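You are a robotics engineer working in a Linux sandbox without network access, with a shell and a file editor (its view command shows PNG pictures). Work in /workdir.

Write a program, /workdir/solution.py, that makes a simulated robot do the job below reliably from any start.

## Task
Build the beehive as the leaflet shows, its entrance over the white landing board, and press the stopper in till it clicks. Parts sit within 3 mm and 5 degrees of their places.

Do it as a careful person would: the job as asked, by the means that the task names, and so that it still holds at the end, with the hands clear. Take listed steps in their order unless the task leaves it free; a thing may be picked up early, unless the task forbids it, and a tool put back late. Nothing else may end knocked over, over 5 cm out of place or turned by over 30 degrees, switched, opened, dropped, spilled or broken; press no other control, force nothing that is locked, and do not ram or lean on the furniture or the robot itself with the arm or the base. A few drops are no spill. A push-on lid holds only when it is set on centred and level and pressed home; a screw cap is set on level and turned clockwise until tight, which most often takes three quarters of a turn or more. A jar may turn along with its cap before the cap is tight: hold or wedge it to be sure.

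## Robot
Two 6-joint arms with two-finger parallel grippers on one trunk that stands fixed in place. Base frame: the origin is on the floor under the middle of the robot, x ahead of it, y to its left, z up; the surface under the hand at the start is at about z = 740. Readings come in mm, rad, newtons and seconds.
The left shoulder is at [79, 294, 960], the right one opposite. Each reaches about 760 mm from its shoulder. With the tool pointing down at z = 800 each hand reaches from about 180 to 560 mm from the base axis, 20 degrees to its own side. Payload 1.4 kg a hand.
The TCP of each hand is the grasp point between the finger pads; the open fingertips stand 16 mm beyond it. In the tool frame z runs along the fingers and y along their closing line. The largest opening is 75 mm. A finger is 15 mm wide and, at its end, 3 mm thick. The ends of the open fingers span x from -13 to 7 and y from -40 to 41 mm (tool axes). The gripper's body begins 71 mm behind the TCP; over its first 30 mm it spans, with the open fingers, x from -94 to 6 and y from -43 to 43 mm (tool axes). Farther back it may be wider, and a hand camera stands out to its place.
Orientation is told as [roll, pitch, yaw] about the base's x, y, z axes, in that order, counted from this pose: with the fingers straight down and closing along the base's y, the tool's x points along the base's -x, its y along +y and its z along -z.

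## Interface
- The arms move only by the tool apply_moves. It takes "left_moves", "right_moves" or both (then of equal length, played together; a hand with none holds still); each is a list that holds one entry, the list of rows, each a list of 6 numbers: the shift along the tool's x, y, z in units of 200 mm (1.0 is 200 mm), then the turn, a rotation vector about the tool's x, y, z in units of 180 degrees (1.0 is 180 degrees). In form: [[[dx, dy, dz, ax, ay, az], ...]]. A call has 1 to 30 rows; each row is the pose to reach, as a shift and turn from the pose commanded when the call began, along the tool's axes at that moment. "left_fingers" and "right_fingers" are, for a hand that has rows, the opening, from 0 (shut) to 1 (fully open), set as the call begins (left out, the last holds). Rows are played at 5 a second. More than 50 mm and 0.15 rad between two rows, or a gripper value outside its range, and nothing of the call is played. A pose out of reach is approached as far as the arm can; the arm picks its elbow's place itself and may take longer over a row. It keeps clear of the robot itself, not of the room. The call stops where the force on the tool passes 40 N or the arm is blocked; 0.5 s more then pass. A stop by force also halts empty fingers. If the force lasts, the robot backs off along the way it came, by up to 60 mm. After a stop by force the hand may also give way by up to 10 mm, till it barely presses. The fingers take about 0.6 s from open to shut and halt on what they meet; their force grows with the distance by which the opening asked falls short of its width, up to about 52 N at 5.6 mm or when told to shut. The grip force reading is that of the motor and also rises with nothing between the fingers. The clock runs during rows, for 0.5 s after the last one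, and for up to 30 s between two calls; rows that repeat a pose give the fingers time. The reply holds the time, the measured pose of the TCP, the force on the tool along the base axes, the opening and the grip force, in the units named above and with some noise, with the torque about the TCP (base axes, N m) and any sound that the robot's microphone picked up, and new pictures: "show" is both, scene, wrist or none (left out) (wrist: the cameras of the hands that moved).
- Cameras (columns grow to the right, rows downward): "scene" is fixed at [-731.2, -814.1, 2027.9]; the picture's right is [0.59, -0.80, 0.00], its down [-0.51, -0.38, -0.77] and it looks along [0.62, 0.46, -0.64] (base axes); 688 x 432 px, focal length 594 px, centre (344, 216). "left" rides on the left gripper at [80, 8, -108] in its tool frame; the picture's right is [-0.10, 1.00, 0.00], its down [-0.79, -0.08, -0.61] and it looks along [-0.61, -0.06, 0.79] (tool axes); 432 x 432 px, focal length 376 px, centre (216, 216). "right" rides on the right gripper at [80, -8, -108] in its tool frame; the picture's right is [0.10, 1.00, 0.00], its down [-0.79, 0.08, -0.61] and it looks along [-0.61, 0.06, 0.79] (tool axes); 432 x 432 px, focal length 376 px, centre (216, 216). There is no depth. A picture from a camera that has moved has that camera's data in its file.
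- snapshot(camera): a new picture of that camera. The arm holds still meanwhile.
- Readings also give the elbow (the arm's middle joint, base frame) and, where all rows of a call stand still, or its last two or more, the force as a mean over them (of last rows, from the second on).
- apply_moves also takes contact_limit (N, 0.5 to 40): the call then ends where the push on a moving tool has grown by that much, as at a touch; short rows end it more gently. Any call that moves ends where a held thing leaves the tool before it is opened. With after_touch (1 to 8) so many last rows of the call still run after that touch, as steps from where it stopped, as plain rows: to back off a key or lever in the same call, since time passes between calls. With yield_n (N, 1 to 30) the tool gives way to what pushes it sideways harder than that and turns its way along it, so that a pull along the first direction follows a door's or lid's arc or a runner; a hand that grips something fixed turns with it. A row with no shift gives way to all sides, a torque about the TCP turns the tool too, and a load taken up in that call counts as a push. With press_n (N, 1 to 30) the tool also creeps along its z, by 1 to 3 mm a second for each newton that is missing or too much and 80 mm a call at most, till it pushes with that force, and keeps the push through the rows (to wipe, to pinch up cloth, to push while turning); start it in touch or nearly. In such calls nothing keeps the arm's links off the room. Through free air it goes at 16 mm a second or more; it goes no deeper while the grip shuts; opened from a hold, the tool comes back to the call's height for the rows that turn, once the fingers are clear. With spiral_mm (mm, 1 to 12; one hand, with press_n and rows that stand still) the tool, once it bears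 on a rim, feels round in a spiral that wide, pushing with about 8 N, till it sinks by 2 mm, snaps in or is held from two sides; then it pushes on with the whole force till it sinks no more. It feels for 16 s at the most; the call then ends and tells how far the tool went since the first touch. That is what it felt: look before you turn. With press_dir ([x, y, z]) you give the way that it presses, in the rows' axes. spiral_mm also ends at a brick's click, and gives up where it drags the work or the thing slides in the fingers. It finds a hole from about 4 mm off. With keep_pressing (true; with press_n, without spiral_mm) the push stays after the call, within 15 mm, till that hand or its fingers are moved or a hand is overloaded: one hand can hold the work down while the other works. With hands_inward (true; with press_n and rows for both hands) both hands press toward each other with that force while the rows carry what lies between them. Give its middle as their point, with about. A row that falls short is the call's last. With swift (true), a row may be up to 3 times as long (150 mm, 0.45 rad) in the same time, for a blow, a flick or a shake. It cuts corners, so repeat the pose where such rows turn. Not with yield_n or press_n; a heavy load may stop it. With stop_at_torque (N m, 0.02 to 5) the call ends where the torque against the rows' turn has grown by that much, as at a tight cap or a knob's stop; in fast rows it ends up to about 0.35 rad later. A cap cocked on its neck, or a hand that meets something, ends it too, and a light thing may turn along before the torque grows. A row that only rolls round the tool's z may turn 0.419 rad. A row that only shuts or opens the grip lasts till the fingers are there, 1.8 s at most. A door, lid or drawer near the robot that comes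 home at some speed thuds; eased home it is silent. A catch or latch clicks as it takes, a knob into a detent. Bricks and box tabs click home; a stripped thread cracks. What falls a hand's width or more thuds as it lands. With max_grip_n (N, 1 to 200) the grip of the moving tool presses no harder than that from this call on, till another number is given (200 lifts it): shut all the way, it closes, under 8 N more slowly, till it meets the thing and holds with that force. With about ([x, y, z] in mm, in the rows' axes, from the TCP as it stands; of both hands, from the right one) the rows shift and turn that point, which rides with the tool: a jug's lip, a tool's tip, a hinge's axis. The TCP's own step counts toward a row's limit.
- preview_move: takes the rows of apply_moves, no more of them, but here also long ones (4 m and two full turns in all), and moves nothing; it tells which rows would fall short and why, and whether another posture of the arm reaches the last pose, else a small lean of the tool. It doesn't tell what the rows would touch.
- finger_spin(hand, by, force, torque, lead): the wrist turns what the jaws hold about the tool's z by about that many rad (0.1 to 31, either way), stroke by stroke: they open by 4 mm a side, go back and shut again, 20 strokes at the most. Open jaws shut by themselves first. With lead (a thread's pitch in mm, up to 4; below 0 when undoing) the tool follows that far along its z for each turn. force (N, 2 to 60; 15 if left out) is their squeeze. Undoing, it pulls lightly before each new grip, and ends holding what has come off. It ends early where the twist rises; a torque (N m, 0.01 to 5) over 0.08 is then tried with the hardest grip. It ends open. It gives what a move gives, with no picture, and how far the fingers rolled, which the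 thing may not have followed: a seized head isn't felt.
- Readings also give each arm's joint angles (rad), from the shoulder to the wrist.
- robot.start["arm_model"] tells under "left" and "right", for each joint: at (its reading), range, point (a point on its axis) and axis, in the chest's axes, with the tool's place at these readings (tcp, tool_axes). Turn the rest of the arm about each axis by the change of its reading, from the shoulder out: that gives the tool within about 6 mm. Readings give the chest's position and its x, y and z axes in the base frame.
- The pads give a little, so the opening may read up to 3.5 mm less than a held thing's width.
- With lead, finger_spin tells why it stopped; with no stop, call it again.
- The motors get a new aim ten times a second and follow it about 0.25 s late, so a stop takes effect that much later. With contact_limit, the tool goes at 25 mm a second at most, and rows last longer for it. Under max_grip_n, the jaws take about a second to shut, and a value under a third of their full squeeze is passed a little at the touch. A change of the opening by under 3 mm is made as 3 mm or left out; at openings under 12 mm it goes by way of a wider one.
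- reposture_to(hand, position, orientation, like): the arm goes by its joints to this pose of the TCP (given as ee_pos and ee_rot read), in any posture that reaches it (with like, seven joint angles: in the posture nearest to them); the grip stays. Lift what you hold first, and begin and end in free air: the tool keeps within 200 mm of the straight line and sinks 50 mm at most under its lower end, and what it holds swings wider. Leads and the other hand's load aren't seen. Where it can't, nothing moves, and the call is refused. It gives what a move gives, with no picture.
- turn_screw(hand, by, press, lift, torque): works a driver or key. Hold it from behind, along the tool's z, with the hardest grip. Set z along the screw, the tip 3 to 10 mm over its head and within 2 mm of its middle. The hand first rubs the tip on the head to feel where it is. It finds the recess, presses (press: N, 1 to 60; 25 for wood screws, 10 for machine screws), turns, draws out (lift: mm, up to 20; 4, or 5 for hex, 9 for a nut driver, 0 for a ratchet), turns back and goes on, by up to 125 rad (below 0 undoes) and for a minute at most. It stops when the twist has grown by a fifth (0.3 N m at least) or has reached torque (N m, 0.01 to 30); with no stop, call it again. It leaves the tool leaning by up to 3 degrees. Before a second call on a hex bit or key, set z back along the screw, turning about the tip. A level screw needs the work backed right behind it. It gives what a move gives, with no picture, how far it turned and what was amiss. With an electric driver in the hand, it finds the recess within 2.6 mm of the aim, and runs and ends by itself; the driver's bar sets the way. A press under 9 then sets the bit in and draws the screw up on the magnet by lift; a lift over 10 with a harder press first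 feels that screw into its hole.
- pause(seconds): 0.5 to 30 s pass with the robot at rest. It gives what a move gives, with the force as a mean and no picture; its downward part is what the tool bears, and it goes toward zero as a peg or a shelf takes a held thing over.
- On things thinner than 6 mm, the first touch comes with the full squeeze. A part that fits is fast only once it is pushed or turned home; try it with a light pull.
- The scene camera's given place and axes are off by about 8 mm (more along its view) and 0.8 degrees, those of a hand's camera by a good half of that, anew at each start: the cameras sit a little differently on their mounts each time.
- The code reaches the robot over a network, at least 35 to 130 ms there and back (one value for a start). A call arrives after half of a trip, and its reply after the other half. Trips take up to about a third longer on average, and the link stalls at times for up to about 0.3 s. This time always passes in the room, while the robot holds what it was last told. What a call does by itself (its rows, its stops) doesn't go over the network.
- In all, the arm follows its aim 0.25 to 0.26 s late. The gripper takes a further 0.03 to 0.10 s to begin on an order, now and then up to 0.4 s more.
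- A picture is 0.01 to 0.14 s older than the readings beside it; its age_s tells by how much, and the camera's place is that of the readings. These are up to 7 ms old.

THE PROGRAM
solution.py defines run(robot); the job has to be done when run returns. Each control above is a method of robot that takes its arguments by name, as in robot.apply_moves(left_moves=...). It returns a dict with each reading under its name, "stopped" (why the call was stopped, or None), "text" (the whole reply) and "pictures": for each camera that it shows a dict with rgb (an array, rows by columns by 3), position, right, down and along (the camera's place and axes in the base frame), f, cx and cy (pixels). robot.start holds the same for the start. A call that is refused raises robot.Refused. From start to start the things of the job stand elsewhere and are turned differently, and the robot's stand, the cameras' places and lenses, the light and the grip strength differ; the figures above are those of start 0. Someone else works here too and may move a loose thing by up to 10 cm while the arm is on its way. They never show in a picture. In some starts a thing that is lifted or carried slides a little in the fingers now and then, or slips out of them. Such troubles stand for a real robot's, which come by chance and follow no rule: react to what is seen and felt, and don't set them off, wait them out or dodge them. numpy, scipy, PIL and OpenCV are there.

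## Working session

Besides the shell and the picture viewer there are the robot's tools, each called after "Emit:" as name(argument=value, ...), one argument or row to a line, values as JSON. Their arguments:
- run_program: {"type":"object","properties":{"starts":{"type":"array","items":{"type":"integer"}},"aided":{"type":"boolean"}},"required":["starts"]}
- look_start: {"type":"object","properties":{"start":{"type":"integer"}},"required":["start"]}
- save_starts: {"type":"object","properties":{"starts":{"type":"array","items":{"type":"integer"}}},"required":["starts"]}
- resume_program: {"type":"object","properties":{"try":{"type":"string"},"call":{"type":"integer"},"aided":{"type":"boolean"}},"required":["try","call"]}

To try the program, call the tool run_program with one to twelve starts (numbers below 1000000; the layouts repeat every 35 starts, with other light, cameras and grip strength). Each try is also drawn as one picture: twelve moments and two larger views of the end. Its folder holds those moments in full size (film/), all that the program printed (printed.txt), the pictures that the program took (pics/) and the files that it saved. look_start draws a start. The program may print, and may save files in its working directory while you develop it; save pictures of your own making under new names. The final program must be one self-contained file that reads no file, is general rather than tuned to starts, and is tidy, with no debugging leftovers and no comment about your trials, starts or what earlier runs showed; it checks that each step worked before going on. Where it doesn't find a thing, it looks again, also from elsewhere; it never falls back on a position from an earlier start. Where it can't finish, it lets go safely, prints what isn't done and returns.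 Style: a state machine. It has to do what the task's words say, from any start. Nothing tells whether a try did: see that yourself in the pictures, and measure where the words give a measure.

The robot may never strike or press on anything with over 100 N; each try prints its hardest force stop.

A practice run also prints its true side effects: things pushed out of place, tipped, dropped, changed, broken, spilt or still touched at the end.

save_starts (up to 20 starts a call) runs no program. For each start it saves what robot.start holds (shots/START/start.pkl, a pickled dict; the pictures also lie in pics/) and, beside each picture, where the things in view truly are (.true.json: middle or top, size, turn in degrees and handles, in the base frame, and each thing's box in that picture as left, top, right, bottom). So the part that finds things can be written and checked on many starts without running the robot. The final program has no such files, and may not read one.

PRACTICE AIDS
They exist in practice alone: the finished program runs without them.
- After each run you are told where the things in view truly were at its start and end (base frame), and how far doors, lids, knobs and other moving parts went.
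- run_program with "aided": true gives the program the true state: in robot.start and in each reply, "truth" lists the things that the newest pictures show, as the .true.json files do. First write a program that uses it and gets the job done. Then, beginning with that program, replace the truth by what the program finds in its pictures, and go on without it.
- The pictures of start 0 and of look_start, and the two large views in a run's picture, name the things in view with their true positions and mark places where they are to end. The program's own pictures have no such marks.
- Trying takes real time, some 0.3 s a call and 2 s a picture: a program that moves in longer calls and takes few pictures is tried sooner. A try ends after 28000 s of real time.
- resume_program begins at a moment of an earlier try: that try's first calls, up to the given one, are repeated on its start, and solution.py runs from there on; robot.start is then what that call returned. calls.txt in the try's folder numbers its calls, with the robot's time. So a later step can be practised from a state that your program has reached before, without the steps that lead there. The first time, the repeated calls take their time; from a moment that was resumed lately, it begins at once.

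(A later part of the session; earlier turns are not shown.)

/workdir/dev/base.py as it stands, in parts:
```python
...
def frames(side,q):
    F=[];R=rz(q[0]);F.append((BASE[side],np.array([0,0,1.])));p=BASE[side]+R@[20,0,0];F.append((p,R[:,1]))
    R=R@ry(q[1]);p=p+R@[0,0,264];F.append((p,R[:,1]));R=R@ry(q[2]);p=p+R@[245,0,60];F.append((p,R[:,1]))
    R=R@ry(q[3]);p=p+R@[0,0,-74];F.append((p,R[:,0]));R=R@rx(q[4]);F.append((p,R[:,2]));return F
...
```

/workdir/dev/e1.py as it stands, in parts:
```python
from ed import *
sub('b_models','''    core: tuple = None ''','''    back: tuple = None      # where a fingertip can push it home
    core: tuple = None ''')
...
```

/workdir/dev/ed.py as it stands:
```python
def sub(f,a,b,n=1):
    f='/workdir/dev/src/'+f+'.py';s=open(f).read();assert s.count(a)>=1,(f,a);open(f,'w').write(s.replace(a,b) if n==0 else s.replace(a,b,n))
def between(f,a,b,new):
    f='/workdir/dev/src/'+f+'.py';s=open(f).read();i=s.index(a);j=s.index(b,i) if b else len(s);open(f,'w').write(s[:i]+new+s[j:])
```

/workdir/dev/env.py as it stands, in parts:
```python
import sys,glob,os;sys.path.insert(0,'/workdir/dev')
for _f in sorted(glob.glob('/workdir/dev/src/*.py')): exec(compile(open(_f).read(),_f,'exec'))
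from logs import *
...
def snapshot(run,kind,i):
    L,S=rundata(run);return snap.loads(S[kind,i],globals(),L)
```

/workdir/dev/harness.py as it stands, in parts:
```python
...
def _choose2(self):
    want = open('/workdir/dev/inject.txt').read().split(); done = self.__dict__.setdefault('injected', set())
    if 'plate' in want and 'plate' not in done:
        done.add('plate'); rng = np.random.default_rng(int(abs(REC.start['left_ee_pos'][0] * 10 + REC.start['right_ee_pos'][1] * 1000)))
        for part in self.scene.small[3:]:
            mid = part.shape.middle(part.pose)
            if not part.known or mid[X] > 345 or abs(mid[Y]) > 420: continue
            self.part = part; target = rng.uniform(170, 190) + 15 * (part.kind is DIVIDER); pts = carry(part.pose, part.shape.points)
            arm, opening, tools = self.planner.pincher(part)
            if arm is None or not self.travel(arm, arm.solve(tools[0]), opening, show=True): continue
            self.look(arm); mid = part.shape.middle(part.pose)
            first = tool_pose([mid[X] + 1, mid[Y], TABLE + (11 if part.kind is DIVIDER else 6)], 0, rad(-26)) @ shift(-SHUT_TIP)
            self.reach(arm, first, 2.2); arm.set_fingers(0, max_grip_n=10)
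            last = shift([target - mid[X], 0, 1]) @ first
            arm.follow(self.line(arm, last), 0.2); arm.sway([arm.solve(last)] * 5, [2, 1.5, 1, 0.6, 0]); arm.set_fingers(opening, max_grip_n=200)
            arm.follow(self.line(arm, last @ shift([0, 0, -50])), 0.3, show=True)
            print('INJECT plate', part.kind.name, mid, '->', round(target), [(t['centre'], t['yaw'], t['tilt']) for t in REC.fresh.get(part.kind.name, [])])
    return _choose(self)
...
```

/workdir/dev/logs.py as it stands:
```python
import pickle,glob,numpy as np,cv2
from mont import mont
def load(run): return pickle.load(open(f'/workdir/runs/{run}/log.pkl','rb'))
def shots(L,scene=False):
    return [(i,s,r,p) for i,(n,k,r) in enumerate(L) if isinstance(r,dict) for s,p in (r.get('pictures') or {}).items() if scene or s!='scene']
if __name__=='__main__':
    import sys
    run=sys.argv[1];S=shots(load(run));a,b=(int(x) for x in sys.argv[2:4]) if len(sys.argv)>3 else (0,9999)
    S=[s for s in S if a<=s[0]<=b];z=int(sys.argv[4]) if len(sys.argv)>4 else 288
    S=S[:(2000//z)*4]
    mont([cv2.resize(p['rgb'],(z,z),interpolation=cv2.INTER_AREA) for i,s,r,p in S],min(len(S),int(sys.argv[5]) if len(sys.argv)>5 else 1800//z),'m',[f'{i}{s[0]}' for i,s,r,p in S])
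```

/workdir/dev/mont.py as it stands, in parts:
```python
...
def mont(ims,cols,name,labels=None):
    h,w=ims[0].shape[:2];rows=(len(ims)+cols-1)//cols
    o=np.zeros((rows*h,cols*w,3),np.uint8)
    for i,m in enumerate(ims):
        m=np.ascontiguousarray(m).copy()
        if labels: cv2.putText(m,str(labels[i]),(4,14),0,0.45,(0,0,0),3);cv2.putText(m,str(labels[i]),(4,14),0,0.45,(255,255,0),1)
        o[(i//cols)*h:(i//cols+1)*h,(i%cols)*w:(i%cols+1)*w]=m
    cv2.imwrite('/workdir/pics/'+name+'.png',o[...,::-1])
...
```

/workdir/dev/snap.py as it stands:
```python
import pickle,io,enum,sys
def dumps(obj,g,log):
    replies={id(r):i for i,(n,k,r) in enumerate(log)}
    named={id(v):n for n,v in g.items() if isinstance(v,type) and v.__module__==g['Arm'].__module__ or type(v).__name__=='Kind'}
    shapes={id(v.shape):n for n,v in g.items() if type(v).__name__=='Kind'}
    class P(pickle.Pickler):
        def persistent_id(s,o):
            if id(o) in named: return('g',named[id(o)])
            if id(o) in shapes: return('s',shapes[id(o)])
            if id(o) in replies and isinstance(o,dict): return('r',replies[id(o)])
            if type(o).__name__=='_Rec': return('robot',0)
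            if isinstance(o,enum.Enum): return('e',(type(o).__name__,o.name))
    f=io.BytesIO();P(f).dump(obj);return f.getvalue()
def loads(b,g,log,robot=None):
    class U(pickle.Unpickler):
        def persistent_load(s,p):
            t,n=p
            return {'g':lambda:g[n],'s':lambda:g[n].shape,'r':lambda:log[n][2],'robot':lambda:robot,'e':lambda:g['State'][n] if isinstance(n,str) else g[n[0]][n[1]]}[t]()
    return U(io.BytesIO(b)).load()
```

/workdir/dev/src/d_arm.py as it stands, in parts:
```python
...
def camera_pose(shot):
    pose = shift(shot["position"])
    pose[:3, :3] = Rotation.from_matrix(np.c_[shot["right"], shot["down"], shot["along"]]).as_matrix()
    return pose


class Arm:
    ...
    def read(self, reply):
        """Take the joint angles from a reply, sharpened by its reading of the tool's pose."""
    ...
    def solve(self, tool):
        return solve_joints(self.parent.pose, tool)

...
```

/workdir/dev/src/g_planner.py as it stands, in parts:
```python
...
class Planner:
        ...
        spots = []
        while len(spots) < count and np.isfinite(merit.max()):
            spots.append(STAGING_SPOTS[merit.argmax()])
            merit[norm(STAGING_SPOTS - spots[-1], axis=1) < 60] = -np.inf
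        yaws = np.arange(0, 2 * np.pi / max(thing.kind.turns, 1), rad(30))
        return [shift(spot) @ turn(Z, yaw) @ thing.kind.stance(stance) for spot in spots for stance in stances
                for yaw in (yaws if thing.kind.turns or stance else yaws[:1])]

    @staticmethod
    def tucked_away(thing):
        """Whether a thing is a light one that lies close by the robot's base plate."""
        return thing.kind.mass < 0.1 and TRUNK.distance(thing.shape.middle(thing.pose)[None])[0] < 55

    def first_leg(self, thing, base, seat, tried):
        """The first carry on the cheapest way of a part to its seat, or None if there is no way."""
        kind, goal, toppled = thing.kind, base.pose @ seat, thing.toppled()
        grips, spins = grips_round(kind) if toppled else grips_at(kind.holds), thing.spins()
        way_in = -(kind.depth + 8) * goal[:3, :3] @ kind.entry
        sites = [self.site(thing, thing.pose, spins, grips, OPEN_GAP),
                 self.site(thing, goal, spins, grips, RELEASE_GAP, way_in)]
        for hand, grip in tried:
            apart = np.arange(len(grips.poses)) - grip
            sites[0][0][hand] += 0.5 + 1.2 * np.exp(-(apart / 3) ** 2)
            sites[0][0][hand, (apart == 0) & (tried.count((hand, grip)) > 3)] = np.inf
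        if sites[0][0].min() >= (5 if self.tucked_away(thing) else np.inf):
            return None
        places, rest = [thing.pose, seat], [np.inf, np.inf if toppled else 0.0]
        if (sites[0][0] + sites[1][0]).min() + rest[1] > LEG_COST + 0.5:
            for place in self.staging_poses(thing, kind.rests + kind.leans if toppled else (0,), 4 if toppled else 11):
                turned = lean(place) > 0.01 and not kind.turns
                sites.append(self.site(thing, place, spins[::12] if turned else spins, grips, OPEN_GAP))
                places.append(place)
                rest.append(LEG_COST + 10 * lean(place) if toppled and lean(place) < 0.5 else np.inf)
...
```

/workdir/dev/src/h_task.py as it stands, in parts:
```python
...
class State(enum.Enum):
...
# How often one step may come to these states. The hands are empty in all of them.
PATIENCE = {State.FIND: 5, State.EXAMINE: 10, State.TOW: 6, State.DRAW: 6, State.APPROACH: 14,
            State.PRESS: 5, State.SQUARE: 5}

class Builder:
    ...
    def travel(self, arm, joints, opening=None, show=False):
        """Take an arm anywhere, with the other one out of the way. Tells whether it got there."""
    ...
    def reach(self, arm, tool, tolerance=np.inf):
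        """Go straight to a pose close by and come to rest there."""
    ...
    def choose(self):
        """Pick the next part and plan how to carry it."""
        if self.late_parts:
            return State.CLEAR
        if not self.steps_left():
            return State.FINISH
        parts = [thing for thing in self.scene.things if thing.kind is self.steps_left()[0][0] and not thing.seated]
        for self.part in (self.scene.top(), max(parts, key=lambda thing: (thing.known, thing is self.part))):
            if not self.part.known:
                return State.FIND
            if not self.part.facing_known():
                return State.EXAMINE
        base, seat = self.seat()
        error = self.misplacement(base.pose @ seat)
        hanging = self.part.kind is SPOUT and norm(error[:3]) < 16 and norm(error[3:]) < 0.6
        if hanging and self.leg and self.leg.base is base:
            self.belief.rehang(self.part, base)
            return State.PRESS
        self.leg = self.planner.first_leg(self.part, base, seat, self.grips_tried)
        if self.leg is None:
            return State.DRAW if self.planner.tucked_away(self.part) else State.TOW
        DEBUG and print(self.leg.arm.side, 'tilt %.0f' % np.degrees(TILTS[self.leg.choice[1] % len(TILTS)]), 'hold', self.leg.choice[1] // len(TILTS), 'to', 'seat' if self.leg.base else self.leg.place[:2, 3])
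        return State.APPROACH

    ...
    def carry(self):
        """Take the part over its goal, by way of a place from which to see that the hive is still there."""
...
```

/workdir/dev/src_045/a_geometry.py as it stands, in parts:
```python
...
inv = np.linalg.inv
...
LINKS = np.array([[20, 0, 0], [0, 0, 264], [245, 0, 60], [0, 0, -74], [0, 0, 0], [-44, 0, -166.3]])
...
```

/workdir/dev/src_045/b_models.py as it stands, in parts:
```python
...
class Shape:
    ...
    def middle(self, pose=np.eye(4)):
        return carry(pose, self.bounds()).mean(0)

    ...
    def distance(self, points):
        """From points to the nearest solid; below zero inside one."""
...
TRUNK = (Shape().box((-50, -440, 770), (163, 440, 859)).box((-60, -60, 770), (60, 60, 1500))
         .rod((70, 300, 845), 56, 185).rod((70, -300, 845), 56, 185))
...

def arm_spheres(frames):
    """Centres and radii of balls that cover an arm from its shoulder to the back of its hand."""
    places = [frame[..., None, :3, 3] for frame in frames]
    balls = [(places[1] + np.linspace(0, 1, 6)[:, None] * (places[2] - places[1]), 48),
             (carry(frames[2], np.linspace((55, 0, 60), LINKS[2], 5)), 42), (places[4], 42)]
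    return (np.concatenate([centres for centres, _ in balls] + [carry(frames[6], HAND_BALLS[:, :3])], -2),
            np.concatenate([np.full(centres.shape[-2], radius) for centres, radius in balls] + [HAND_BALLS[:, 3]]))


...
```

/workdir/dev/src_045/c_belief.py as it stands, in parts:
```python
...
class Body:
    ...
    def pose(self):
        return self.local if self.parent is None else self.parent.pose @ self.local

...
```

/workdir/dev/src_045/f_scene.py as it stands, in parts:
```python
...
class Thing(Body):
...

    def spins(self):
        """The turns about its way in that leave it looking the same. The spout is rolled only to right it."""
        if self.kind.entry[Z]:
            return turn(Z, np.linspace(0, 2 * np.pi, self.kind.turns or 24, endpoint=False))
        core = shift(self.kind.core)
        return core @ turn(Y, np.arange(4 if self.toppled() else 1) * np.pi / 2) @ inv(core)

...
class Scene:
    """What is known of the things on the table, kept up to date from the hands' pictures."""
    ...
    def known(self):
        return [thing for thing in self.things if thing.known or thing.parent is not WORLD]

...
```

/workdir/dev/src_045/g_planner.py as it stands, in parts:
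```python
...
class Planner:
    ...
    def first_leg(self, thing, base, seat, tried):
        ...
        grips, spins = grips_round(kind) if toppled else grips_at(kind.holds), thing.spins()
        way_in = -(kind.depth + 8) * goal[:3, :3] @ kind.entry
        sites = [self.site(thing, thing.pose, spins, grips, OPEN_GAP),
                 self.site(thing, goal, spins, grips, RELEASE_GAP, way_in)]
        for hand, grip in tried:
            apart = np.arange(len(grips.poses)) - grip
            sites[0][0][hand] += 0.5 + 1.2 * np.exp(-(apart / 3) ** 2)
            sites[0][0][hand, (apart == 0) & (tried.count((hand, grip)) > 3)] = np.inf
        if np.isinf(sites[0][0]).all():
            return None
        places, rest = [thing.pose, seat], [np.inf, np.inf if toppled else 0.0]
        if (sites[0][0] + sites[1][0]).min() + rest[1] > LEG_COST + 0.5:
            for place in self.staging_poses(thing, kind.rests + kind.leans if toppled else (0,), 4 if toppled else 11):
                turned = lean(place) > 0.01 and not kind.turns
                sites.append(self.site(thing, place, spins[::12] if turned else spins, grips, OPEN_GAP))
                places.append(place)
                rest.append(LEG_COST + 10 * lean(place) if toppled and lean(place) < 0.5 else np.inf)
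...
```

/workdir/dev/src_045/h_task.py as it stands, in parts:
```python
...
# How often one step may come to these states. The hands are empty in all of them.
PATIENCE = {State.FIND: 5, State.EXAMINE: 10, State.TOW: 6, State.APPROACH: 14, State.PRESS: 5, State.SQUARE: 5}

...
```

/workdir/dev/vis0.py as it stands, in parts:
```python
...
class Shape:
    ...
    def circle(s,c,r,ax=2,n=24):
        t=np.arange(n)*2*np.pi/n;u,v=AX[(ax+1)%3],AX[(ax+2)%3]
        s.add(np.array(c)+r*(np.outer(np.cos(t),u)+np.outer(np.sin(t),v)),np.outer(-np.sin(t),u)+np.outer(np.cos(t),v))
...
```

View /workdir/runs/049_start0/film.png

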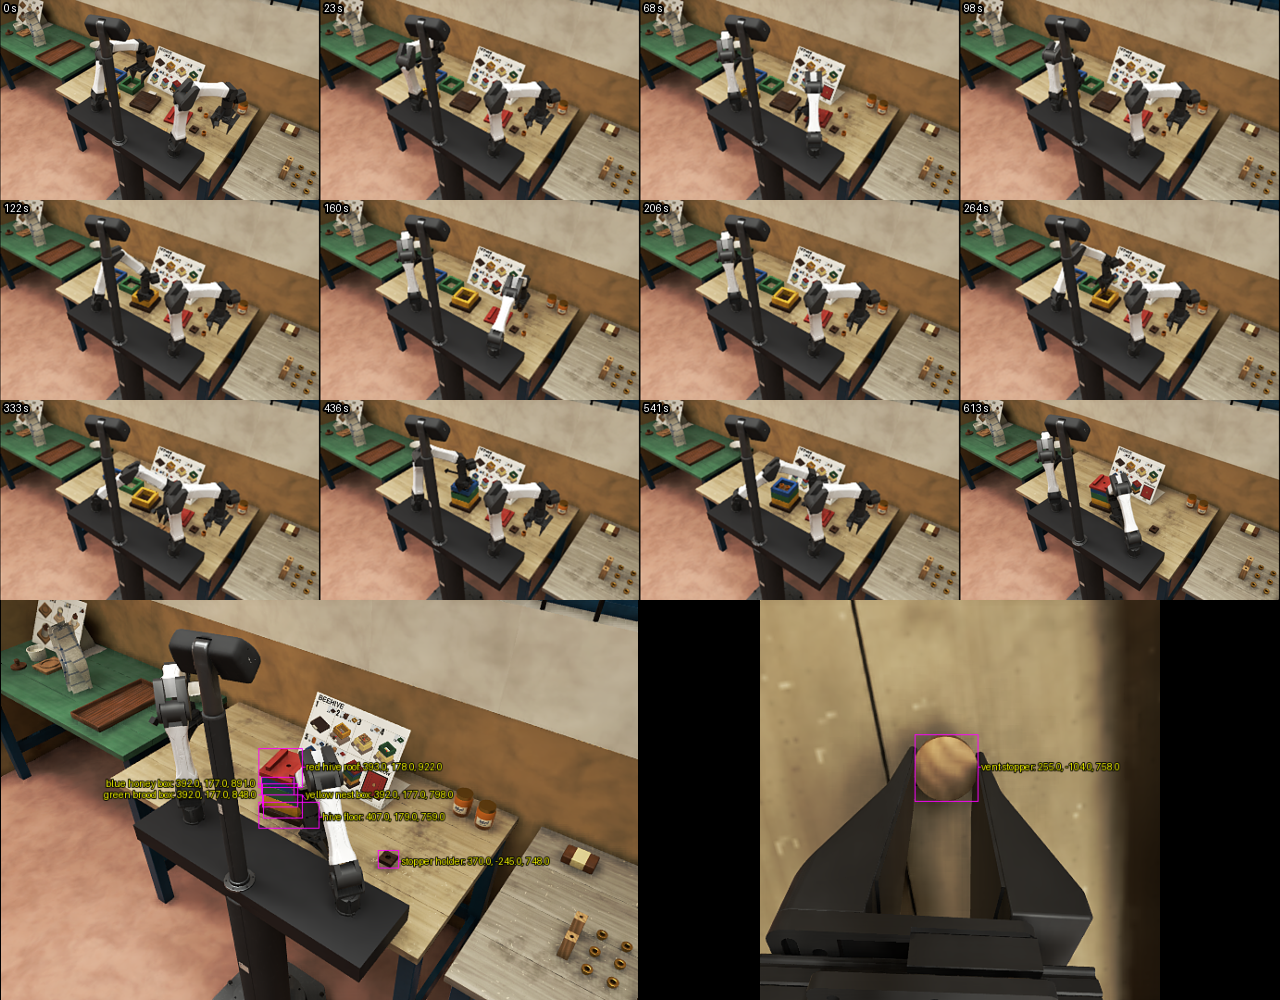

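```bash
cd /workdir/dev; cat > t_sph.py <<'EOF'
from env import *
class R: pass
ims=[]
for s in map(int,sys.argv[1:]):
    r=R();r.start=pickle.load(open(f'/workdir/shots/{s}/start.pkl','rb'));sc=Scene(r);p=r.start['pictures']['scene']
    cam=inv(camera_pose(p));z=5
    for arm in sc.arms:
        c,rr=arm_spheres(arm.frames);q=carry(cam,c);u=q[:,:2]/q[:,2:]*p['f']+(p['cx'],p['cy'])
        im=cv2.resize(np.uint8(255*(np.asarray(p['rgb'])/255.)**0.6),None,fx=z,fy=z,interpolation=cv2.INTER_CUBIC)
        for a,b,d in zip(u,rr,q[:,2]): cv2.circle(im,tuple(((a+.5)*z).astype(int)),int(b/d*p['f']*z),(0,255,255),1,cv2.LINE_AA)
        x,y=(u[11]*z).astype(int);im=np.pad(im,((250,250),(250,250),(0,0)))
        if q[11,2]<1700: ims.append(im[y:y+500,x:x+500])
mont(ims[:6],3,'m',[str(i) for i in range(6)])
EOF
python3 t_sph.py 18 1 2 3 5 6
```

```text
Traceback (most recent call last):
  File "/workdir/dev/t_sph.py", line 13, in <module>
    mont(ims[:6],3,'m',[str(i) for i in range(6)])
    ~~~~^^^^^^^^^^^^^^^^^^^^^^^^^^^^^^^^^^^^^^^^^^
  File "/workdir/dev/mont.py", line 7, in mont
    if labels: cv2.putText(m,str(labels[i]),(4,14),0,0.45,(0,0,0),3);cv2.putText(m,str(labels[i]),(4,14),0,0.45,(255,255,0),1)
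               ~~~~~~~~~~~^^^^^^^^^^^^^^^^^^^^^^^^^^^^^^^^^^^^^^^^^^
cv2.error: OpenCV(4.12.0) :-1: error: (-5:Bad argument) in function 'putText'
> Overload resolution failed:
>  - Layout of the output array img is incompatible with cv::Mat
>  - Expected Ptr<cv::UMat> for argument 'img'
```

View /workdir/pics/m.png

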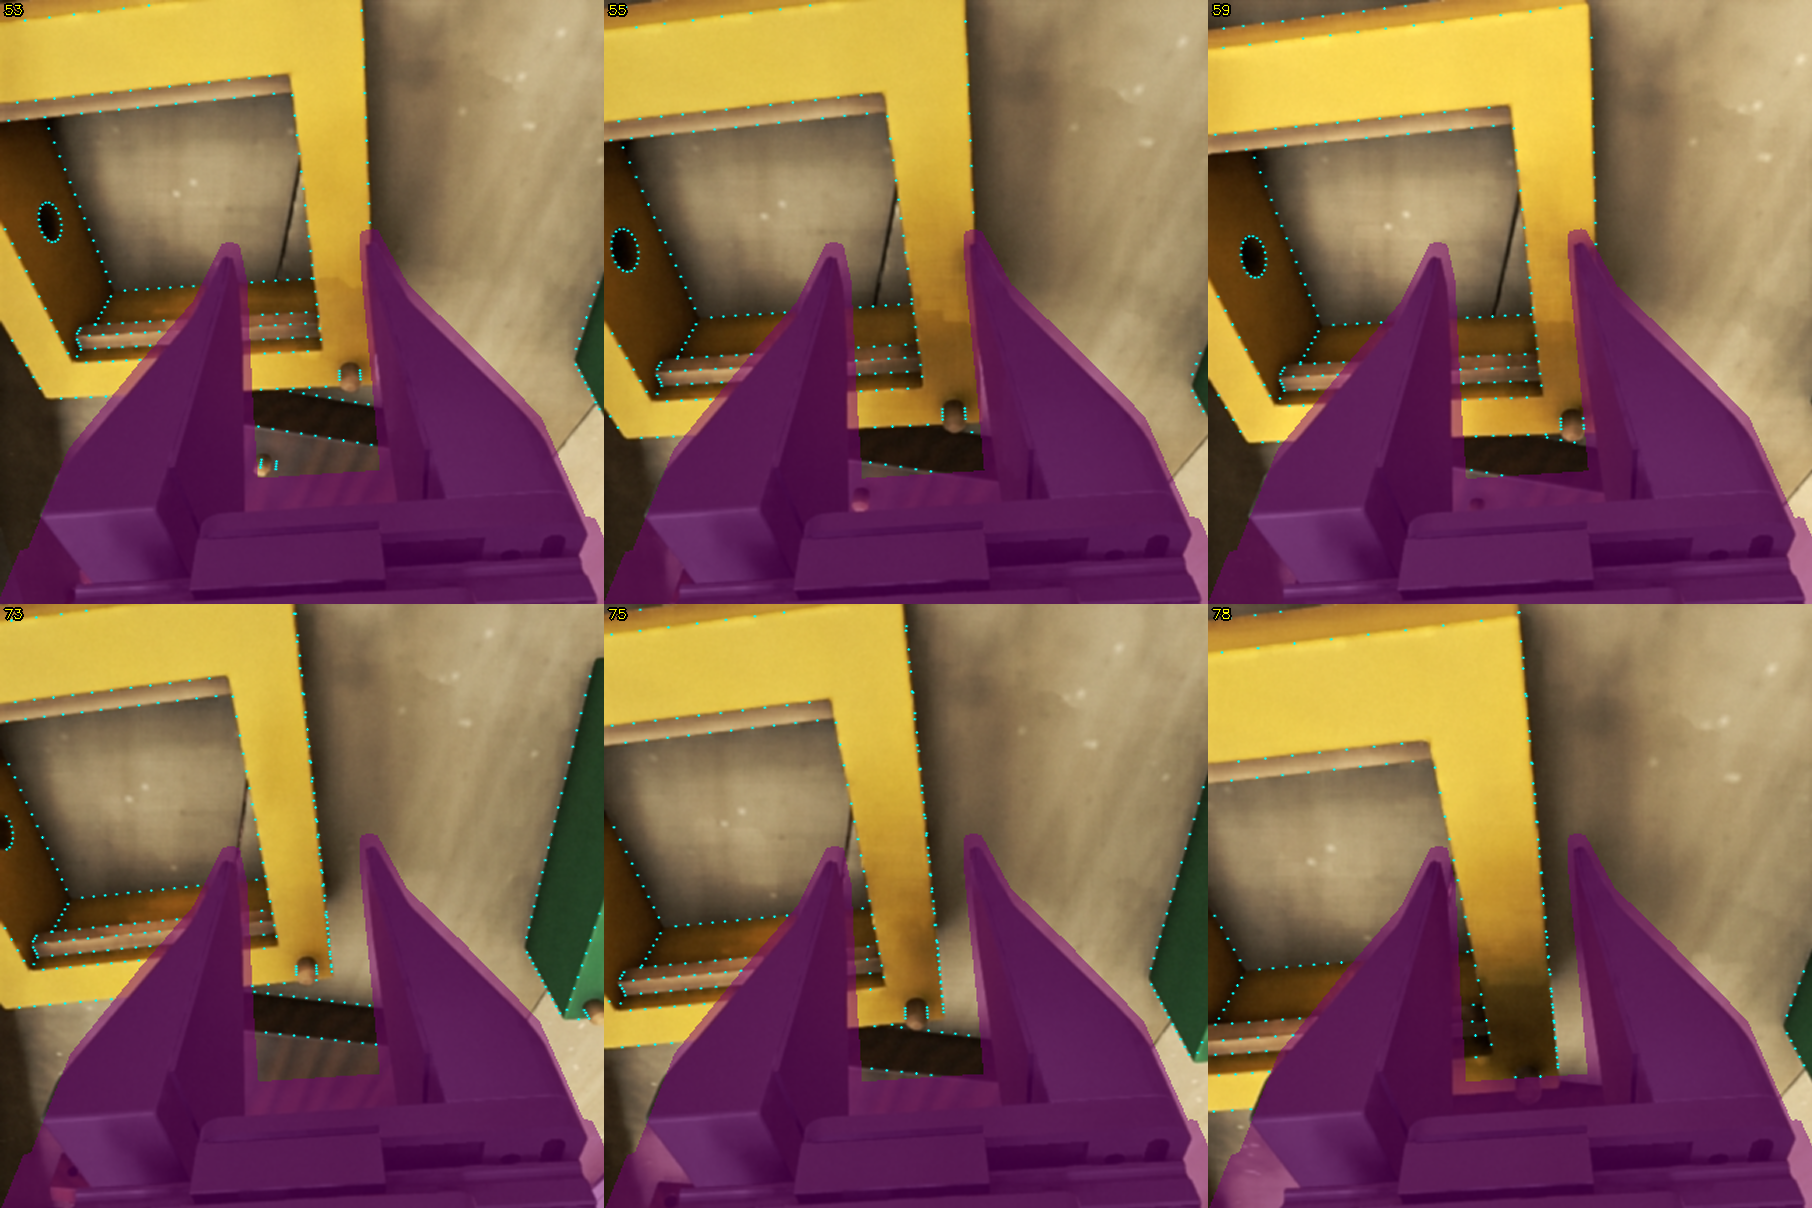

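```bash
cd /workdir/dev; sed -i 's/ims.append(im\[y:y+500,x:x+500\])/ims.append(np.ascontiguousarray(im[y:y+500,x:x+500]))/; s/if q\[11,2\]<1700:/if q[11,2]<1900 and 0<x<688*z and 0<y<432*z:/' t_sph.py; python3 t_sph.py 18 1 2 3 5 6 && echo ok
```

```text
ok
```

View /workdir/pics/m.png

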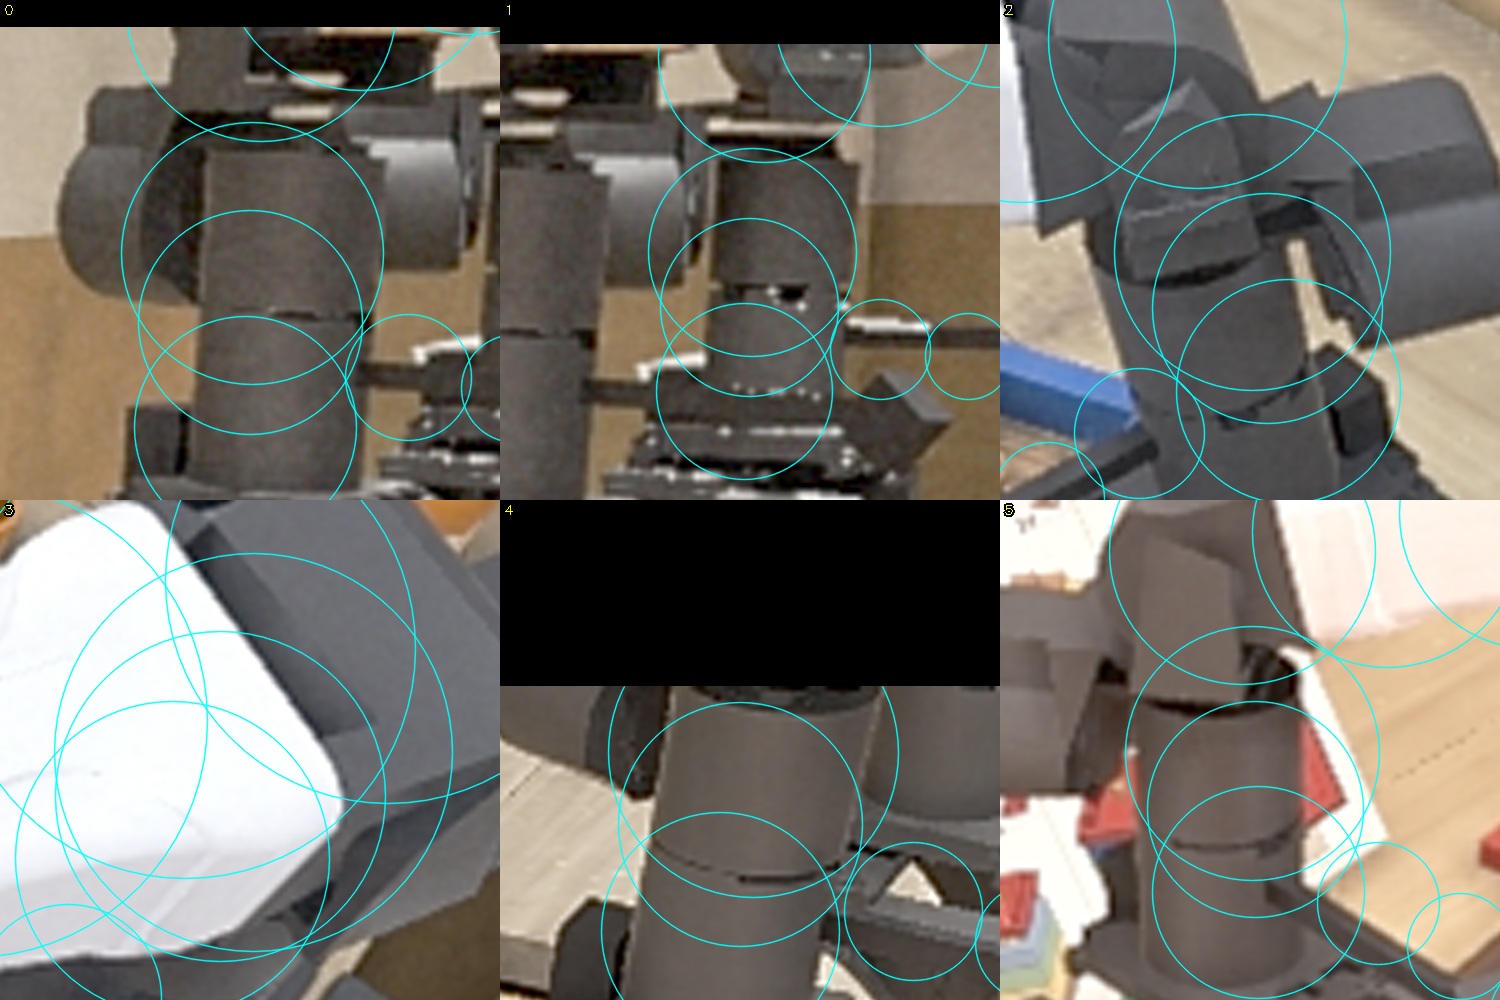

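```bash
cd /workdir/dev; python3 - <<'EOF'
from ed import *
sub('b_models','''(carry(frames[2], np.linspace((55, 0, 60), LINKS[2], 5)), 42), (places[4], 42)]''','''(carry(frames[2], np.linspace((55, 0, 60), LINKS[2], 5)), 42), (places[4], 42),
             (carry(frames[3], WRIST_MOTOR), 38)]''')
sub('b_models','''

def arm_spheres(frames):''','''# The centres of two balls round the motor that stands out from the wrist.
WRIST_MOTOR = np.array([(45, 0, -68), (72, 0, -68)])


def arm_spheres(frames):''')
s=open('t_sph.py').read().replace('z=5','z=2.4').replace("for a,b,d in zip(u,rr,q[:,2])","for a,b,d in list(zip(u,rr,q[:,2]))[10:14]").replace("if q[11,2]<1900","if 20<u[11,1] and q[11,2]<1100").replace("mont(ims[:6],3,'m',[str(i) for i in range(6)])","mont([np.ascontiguousarray(i[70:430,70:430]) for i in ims[:12]],4,'m',[str(i) for i in range(12)])")
open('t_sph.py','w').write(s)
EOF
python3 t_sph.py 1 2 3 4 5 6 7 8 9 10 11 12 13 14 15 16 17 19 && echo ok;  python3 - <<'EOF'
from env import *
b,arm,a=snapshot('048_start0','look',241)
c,r=arm_spheres(arm.frames)
for t in b.scene.known():
    d=t.shape.distance(carry(inv(t.pose),c))-r
    if d.min()<40: print(t.kind.name,d.round(), t.pose[:3,3])
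EOF
```

```text
ok
green brood box [430. 401. 377. 358. 345. 339. 286. 238. 191. 143.  96.  74.  34.   8.  93.  83. 226. 190. 153.] [392.91 179.61 818.05]
blue honey box [424. 392. 364. 341. 324. 314. 257. 210. 162. 115.  68.  66.  26.   2.  93.  80. 221. 186. 150.] [392.66 178.94 868.12]
red hive roof [414. 380. 350. 325. 307. 295. 237. 190. 143.  96.  50.  57.  18.  -3.  92.  72. 213. 177. 142.] [392.24 178.7  904.16]
```

View /workdir/pics/m.png

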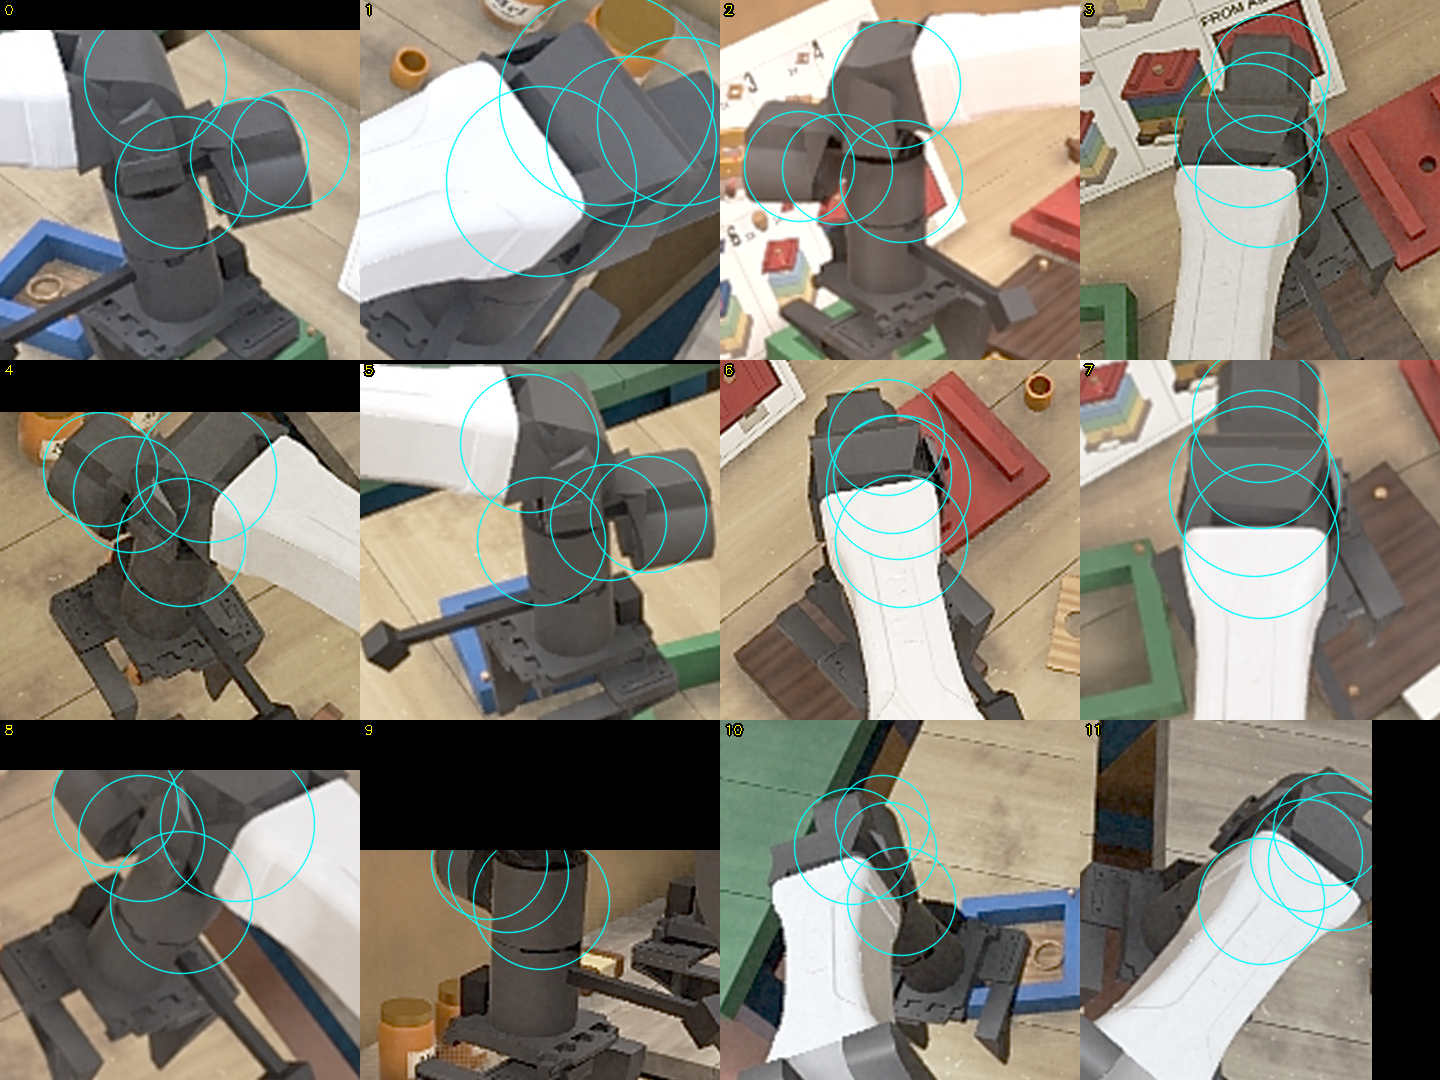

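```bash
cd /workdir/dev; python3 - <<'EOF'
from ed import *
sub('b_models','WRIST_MOTOR), 38)]','WRIST_MOTOR), 40)]')
sub('b_models','(45, 0, -68), (72, 0, -68)','(45, 0, -68), (78, 0, -68)')
sub('g_planner','''        if sites[0][0].min() >= (5 if self.tucked_away(thing) else np.inf):''','''        if np.isinf(sites[0][0]).all():''')
sub('g_planner','''    @staticmethod
    def tucked_away(thing):
        """Whether a thing is a light one that lies close by the robot's base plate."""
        return thing.kind.mass < 0.1 and TRUNK.distance(thing.shape.middle(thing.pose)[None])[0] < 55

''','')
sub('f_scene','''    def spins(self):''','''    def tucked_away(self):
        """Whether it lies so close by the robot's base plate that its usual grips are hard to reach."""
        return TRUNK.distance(self.shape.middle(self.pose)[None])[0] < 45

    def spins(self):''')
sub('h_task','''        self.leg = self.planner.first_leg(self.part, base, seat, self.grips_tried)
        if self.leg is None:
            return State.DRAW if self.planner.tucked_away(self.part) else State.TOW
''','''        if self.part.tucked_away() and self.visits[State.DRAW] < 4:
            return State.DRAW
        self.leg = self.planner.first_leg(self.part, base, seat, self.grips_tried)
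        if self.leg is None:
            return State.TOW
''')
sub('h_task','''PATIENCE = {State.FIND: 5, State.EXAMINE: 10, State.TOW: 6, State.DRAW: 6, State.APPROACH: 14,
            State.PRESS: 5, State.SQUARE: 5}''','''PATIENCE = {State.FIND: 5, State.EXAMINE: 10, State.TOW: 6, State.APPROACH: 14, State.PRESS: 5, State.SQUARE: 5}''')
sub('h_task','''arm.solve(tools[0]), opening, show=True):
            part.known = False
            return State.FIND
''','''arm.solve(tools[0]), opening, show=True):
            return State.CHOOSE
''')
sub('h_task','''        if arm is None or not self.travel(arm, arm.solve(tools[0]), opening, show=True):''','''        if arm is None or not self.travel(arm, arm.solve(tools[0]), opening):''')
EOF
(python3 t_plan.py $(seq 0 17) > /tmp/p1.txt 2>&1 &) ; python3 t_plan.py $(seq 18 34) > /tmp/p2.txt 2>&1; sleep 20; cat /tmp/p1.txt /tmp/p2.txt | cut -c1-230
```

```text
0 edge 146 yel:L0 spo:R7>255,51 L0 div:L-8 gre:L0 blu:L7 cup:R35 cup:R42(6) roo:L7 sto:L28 6s
1 edge 191 yel:L0 spo:R42(10)>255,326 L18 div:L0 gre:L0 blu:L0 cup:R42(6) cup:R35 roo:L18 sto:L35 5s
2 edge 226 yel:L0 spo:R18 div:R*48(12) gre:L0 blu:L35 cup:R22 cup:R22 roo:R28(6) sto:L7 3s
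3 edge 222 yel:L7 spo:R28>581,-325 R22 div:L7 gre:L7 blu:L7 cup:R28 cup:L14 roo:R28 sto:R28 6s
4 edge 171 yel:L0 spo:R0>255,-351 R18 div:L7 gre:L0 blu:L0 cup:R22 cup:R18 roo:L14 sto:R22 6s
5 edge 254 yel:L7 spo:R22 div:L14 gre:L0 blu:L7 cup:L28 cup:L14 roo:L35(6) sto:R42(6) 2s
6 edge 226 yel:L7 spo:R0>255,-1 L22 div:L7 gre:L7 blu:L7 cup:R35 cup:R28 roo:L35(7) sto:R35 6s
7 edge 156 yel:L0 spo:R18 div:R7 gre:L0 blu:L7 cup:R18 cup:L7 roo:R22 sto:R22 2s
8 edge 223 yel:L0 spo:R0>355,-175 L22 div:L0 gre:L0 blu:L0 cup:R28 cup:R22 roo:L18 sto:R42(6) 5s
9 edge 242 yel:L7 spo:L42(7) div:L0 gre:L0 blu:L7 cup:R42(6) cup:R35 roo:L42(7) sto:L22 2s
10 edge 315 yel:L0 spo:R18 div:R18 gre:L7 blu:L7 cup:R28 cup:R22 roo:R28 sto:R28 1s
11 edge 157 yel:L0 spo:R-8>280,-201 L18 div:L-8 gre:L0 blu:L0 cup:R28 cup:R22 roo:L22 sto:R35 6s
12 edge 194 yel:L7 spo:L22 div:L-8 gre:L0 blu:L18 cup:L18 cup:R28>330,175 L14 roo:R48(9) sto:L22 6s
13 edge 262 yel:L0 spo:R22 div:R18 gre:L0 blu:L14 cup:R18 cup:R28 roo:R28 sto:R28 2s
14 edge 219 yel:L0>330,525 L0 spo:R28(6) div:L7 gre:L0 blu:L18 cup:R35(6) cup:R42(6) roo:L35(8) sto:L42(6) 3s
15 edge 229 yel:L0 spo:R22 div:L0 gre:L0 blu:L0 cup:R35 cup:R28 roo:L28(6) sto:R35 2s
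16 edge 154 yel:L0 spo:L0>305,-50 L18 div:L22 gre:L0 blu:L0 cup:R28 cup:L-16 roo:L18 sto:R35 7s
17 edge 143 yel:L0 spo:R18>255,-1 L18 div:L-8 gre:L0 blu:L14 cup:R35 cup:R22 roo:L14 sto:L14 7s
18 edge 158 yel:L7 spo:R0>255,-101 L22 div:L0 gre:L7 blu:L7 cup:L18 cup:R35(6) roo:R0(9)>305,-100 L14 sto:L28 8s
19 edge 206 yel:L0 spo:L0 div:R7 gre:L0 blu:L0 cup:L-8 cup:R22 roo:R18 2s
20 edge 256 yel:L0 spo:R0>455,-125 L22 div:R14 gre:L0 blu:L0 cup:R22 cup:R28 roo:R35(7) sto:R22 5s
21 edge 235 yel:L-8 spo:R22 div:L14 gre:L7 blu:L14 cup:TOW cup:L18 roo:L42(8) sto:R42(6) 2s
22 edge 260 yel:L0 spo:L0>405,500 L18 div:L14 gre:L0 blu:L14 cup:R42(6) cup:R35 roo:L22 sto:R42(6) 6s
23 edge 238 yel:L0 spo:R18 div:R7 gre:L7 blu:L0 cup:L14 cup:R14 roo:R22 sto:R22 2s
24 edge 283 clear cup>330,0 yel:L7 spo:R0>354,-100 L0 div:R42(8) gre:L14 blu:L14 cup:L22 cup:L28 roo:R42(8) sto:R42(7) 6s
25 edge 213 yel:L0 spo:R*42(19)>330,-125 L18 div:R14 gre:L0 blu:L7 cup:R22 cup:R22 roo:R22 sto:R22 6s
26 edge 251 yel:L0 spo:R48(11)>304,249 L0 div:R7 gre:L0 blu:L28 cup:R18 cup:R14 roo:TOW sto:R22 5s
27 edge 262 yel:L0 spo:R0>305,-126 L22 div:L42(7) gre:L0 blu:L0 cup:R35(6) cup:L14 roo:L42(7) sto:R35(6) 7s
28 edge 192 yel:L0 spo:R-16>230,-226 L22 div:R7 gre:L0 blu:L0 cup:R22 roo:R18 sto:L7 6s
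29 edge 221 yel:L-8 spo:R*35(11)>605,-249 R22 div:L7 gre:L7 blu:L7 cup:R42(6) roo:L35(7) sto:R42(6) 5s
30 edge 210 yel:L0 spo:R0>255,-176 L22 div:L0 gre:L7 blu:L0 cup:L14 cup:L35 roo:L18 sto:L35 6s
31 edge 281 yel:L0 spo:R0>330,-76 L22 div:R28(6) gre:L0 blu:L7 cup:R35 cup:R28 roo:R35(7) sto:R35 5s
32 edge 233 yel:L0 spo:L-8>356,275 L22 div:R7 gre:L0 blu:L7 cup:R14 cup:R22 roo:R18 sto:L14 6s
33 edge 161 yel:L0 spo:R18 div:L0 gre:L0 blu:L0 cup:L-8 cup:R14 roo:R22 sto:R22 2s
34 edge 236 yel:L0 spo:R0>280,-73 L0 div:L22 gre:L0 blu:L7 cup:R35 cup:L7 roo:L35(6) sto:R42(6) 6s
```

```bash
cd /workdir/dev; mkdir -p /tmp/old; sed 's#/workdir/dev/src/#/workdir/dev/src_045/#' env.py > /tmp/old/env.py; cp t_plan.py /tmp/old/; cd /tmp/old; sed -i "s#^import sys,glob,os;sys.path.insert(0,'/workdir/dev')#import sys,glob,os;sys.path.append('/workdir/dev')#" env.py; (python3 t_plan.py $(seq 0 17) > /tmp/o1.txt 2>&1 &) ; python3 t_plan.py $(seq 18 34) > /tmp/o2.txt 2>&1; sleep 15; diff <(cat /tmp/o1.txt /tmp/o2.txt | sed 's/ [0-9]*s$//') <(cat /tmp/p1.txt /tmp/p2.txt | sed 's/ [0-9]*s$//')
```

```text
(no output)
```

```bash
cd /workdir; grep -o "src_045" /tmp/old/env.py; cd /tmp/old; python3 -c "import env;print(env.__file__,hasattr(env,'WRIST_MOTOR'))"; cd /workdir; sed -i 's/if not part.known or mid\[X\] > 345/if not part.known or part.kind is DIVIDER or mid[X] > 345/' dev/harness.py; ./mk.sh; sed -n '/def draw/,/def approach/p' dev/src/h_task.py;  sed -n '/def pincher/,/def path/p' dev/src/g_planner.py
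```

```text
src_045
/tmp/old/env.py False
2479 solution.py
    def draw(self):
        """Pinch a part at the robot's base plate gently, however it is turned, and slide it into the open."""
        part, before = self.part, self.part.pose
        arm, opening, tools = self.planner.pincher(part)
        if arm is None or not self.travel(arm, arm.solve(tools[0]), opening):
            return State.CHOOSE
        self.reach(arm, tools[0], 2.5)
        self.look(arm)
        moved = part.shape.middle(part.pose) - part.shape.middle(before)
        DEBUG and print('  seen', self.view.verdicts[part].name, moved)
        if not part.known or norm(moved) > 12:
            return State.CHOOSE
        _, first, last = shift(moved) @ tools
        self.reach(arm, first)
        arm.set_fingers(0, max_grip_n=GENTLE_GRIP)
        DEBUG and print('  pinched', arm.opening, as_step(inv(first) @ arm.pose) * D6)
        arm.follow(self.line(arm, last), 0.2)
        pulled = (last - first)[:3, 3] * (1, 1, 0) * (arm.opening > 5)
        arm.set_fingers(opening, max_grip_n=FULL_GRIP)
        self.belief.restart(part, shift(pulled) @ part.pose, ON_TABLE)
        part.known, part.fallen = False, part.kind.core is not None
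        self.withdraw(arm)
        return State.CHOOSE

    def approach(self):
    def pincher(self, thing):
        """An arm, its opening, and its poses before, at and after pinching a part out from the base plate."""
        points, obstacles = carry(thing.pose, thing.shape.points), self.obstacles(thing)
        middle, opening = (points.min(0) + points.max(0)) / 2, min(np.ptp(points[:, Y]) + OPEN_GAP, FULL_OPENING)
        pulls = [length * turn(Z, aside)[:3, X] for length in (70, 45) for aside in rad([0, -30, 30])]
        rooms = [min(shape.distance(carry(inv(pose), np.vstack([points + pull / 2, points + pull]))).min()
                     for shape, pose in obstacles[1:]) for pull in pulls]
        pull = pulls[np.minimum(rooms, 15).argmax()]
        shallowest = max(points[points[:, Z] > middle[Z], X].max() - middle[X] - 6, 0)
        trials = np.array(list(itertools.product(np.arange(-9, shallowest, 3), (5, 8, 11), rad([-8, -16, -22, -28]))))
        tips = np.c_[middle[X] + trials[:, 0], np.full(len(trials), middle[Y]), TABLE + trials[:, 1]]
        tools = tool_pose(tips, 0, trials[:, 2]) @ shift(-SHUT_TIP)
        ways = np.array([tools, tools @ shift([0, 0, -20]), tools @ shift([0, 0, -45])])
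        costs = np.array([self.strain(arm, ways, opening, self.obstacles()) for arm in self.scene.arms])
        costs += 0.06 * (trials[:, 0] + 9) ** 2 + trials[:, 1] / 5 + trials[:, 2] ** 2
        hand, best = np.unravel_index(costs.argmin(), costs.shape)
        DEBUG and print('  pincher', hand, 'cost %.1f' % costs.min(), trials[best] * (1, 1, 57.3), pull, opening)
        tools = np.array([ways[-1, best], tools[best], shift(pull + (0, 0, 2)) @ tools[best]])
        return self.scene.arms[hand] if np.isfinite(costs.min()) else None, opening, tools

    def path(self, arm, goal, opening):
```

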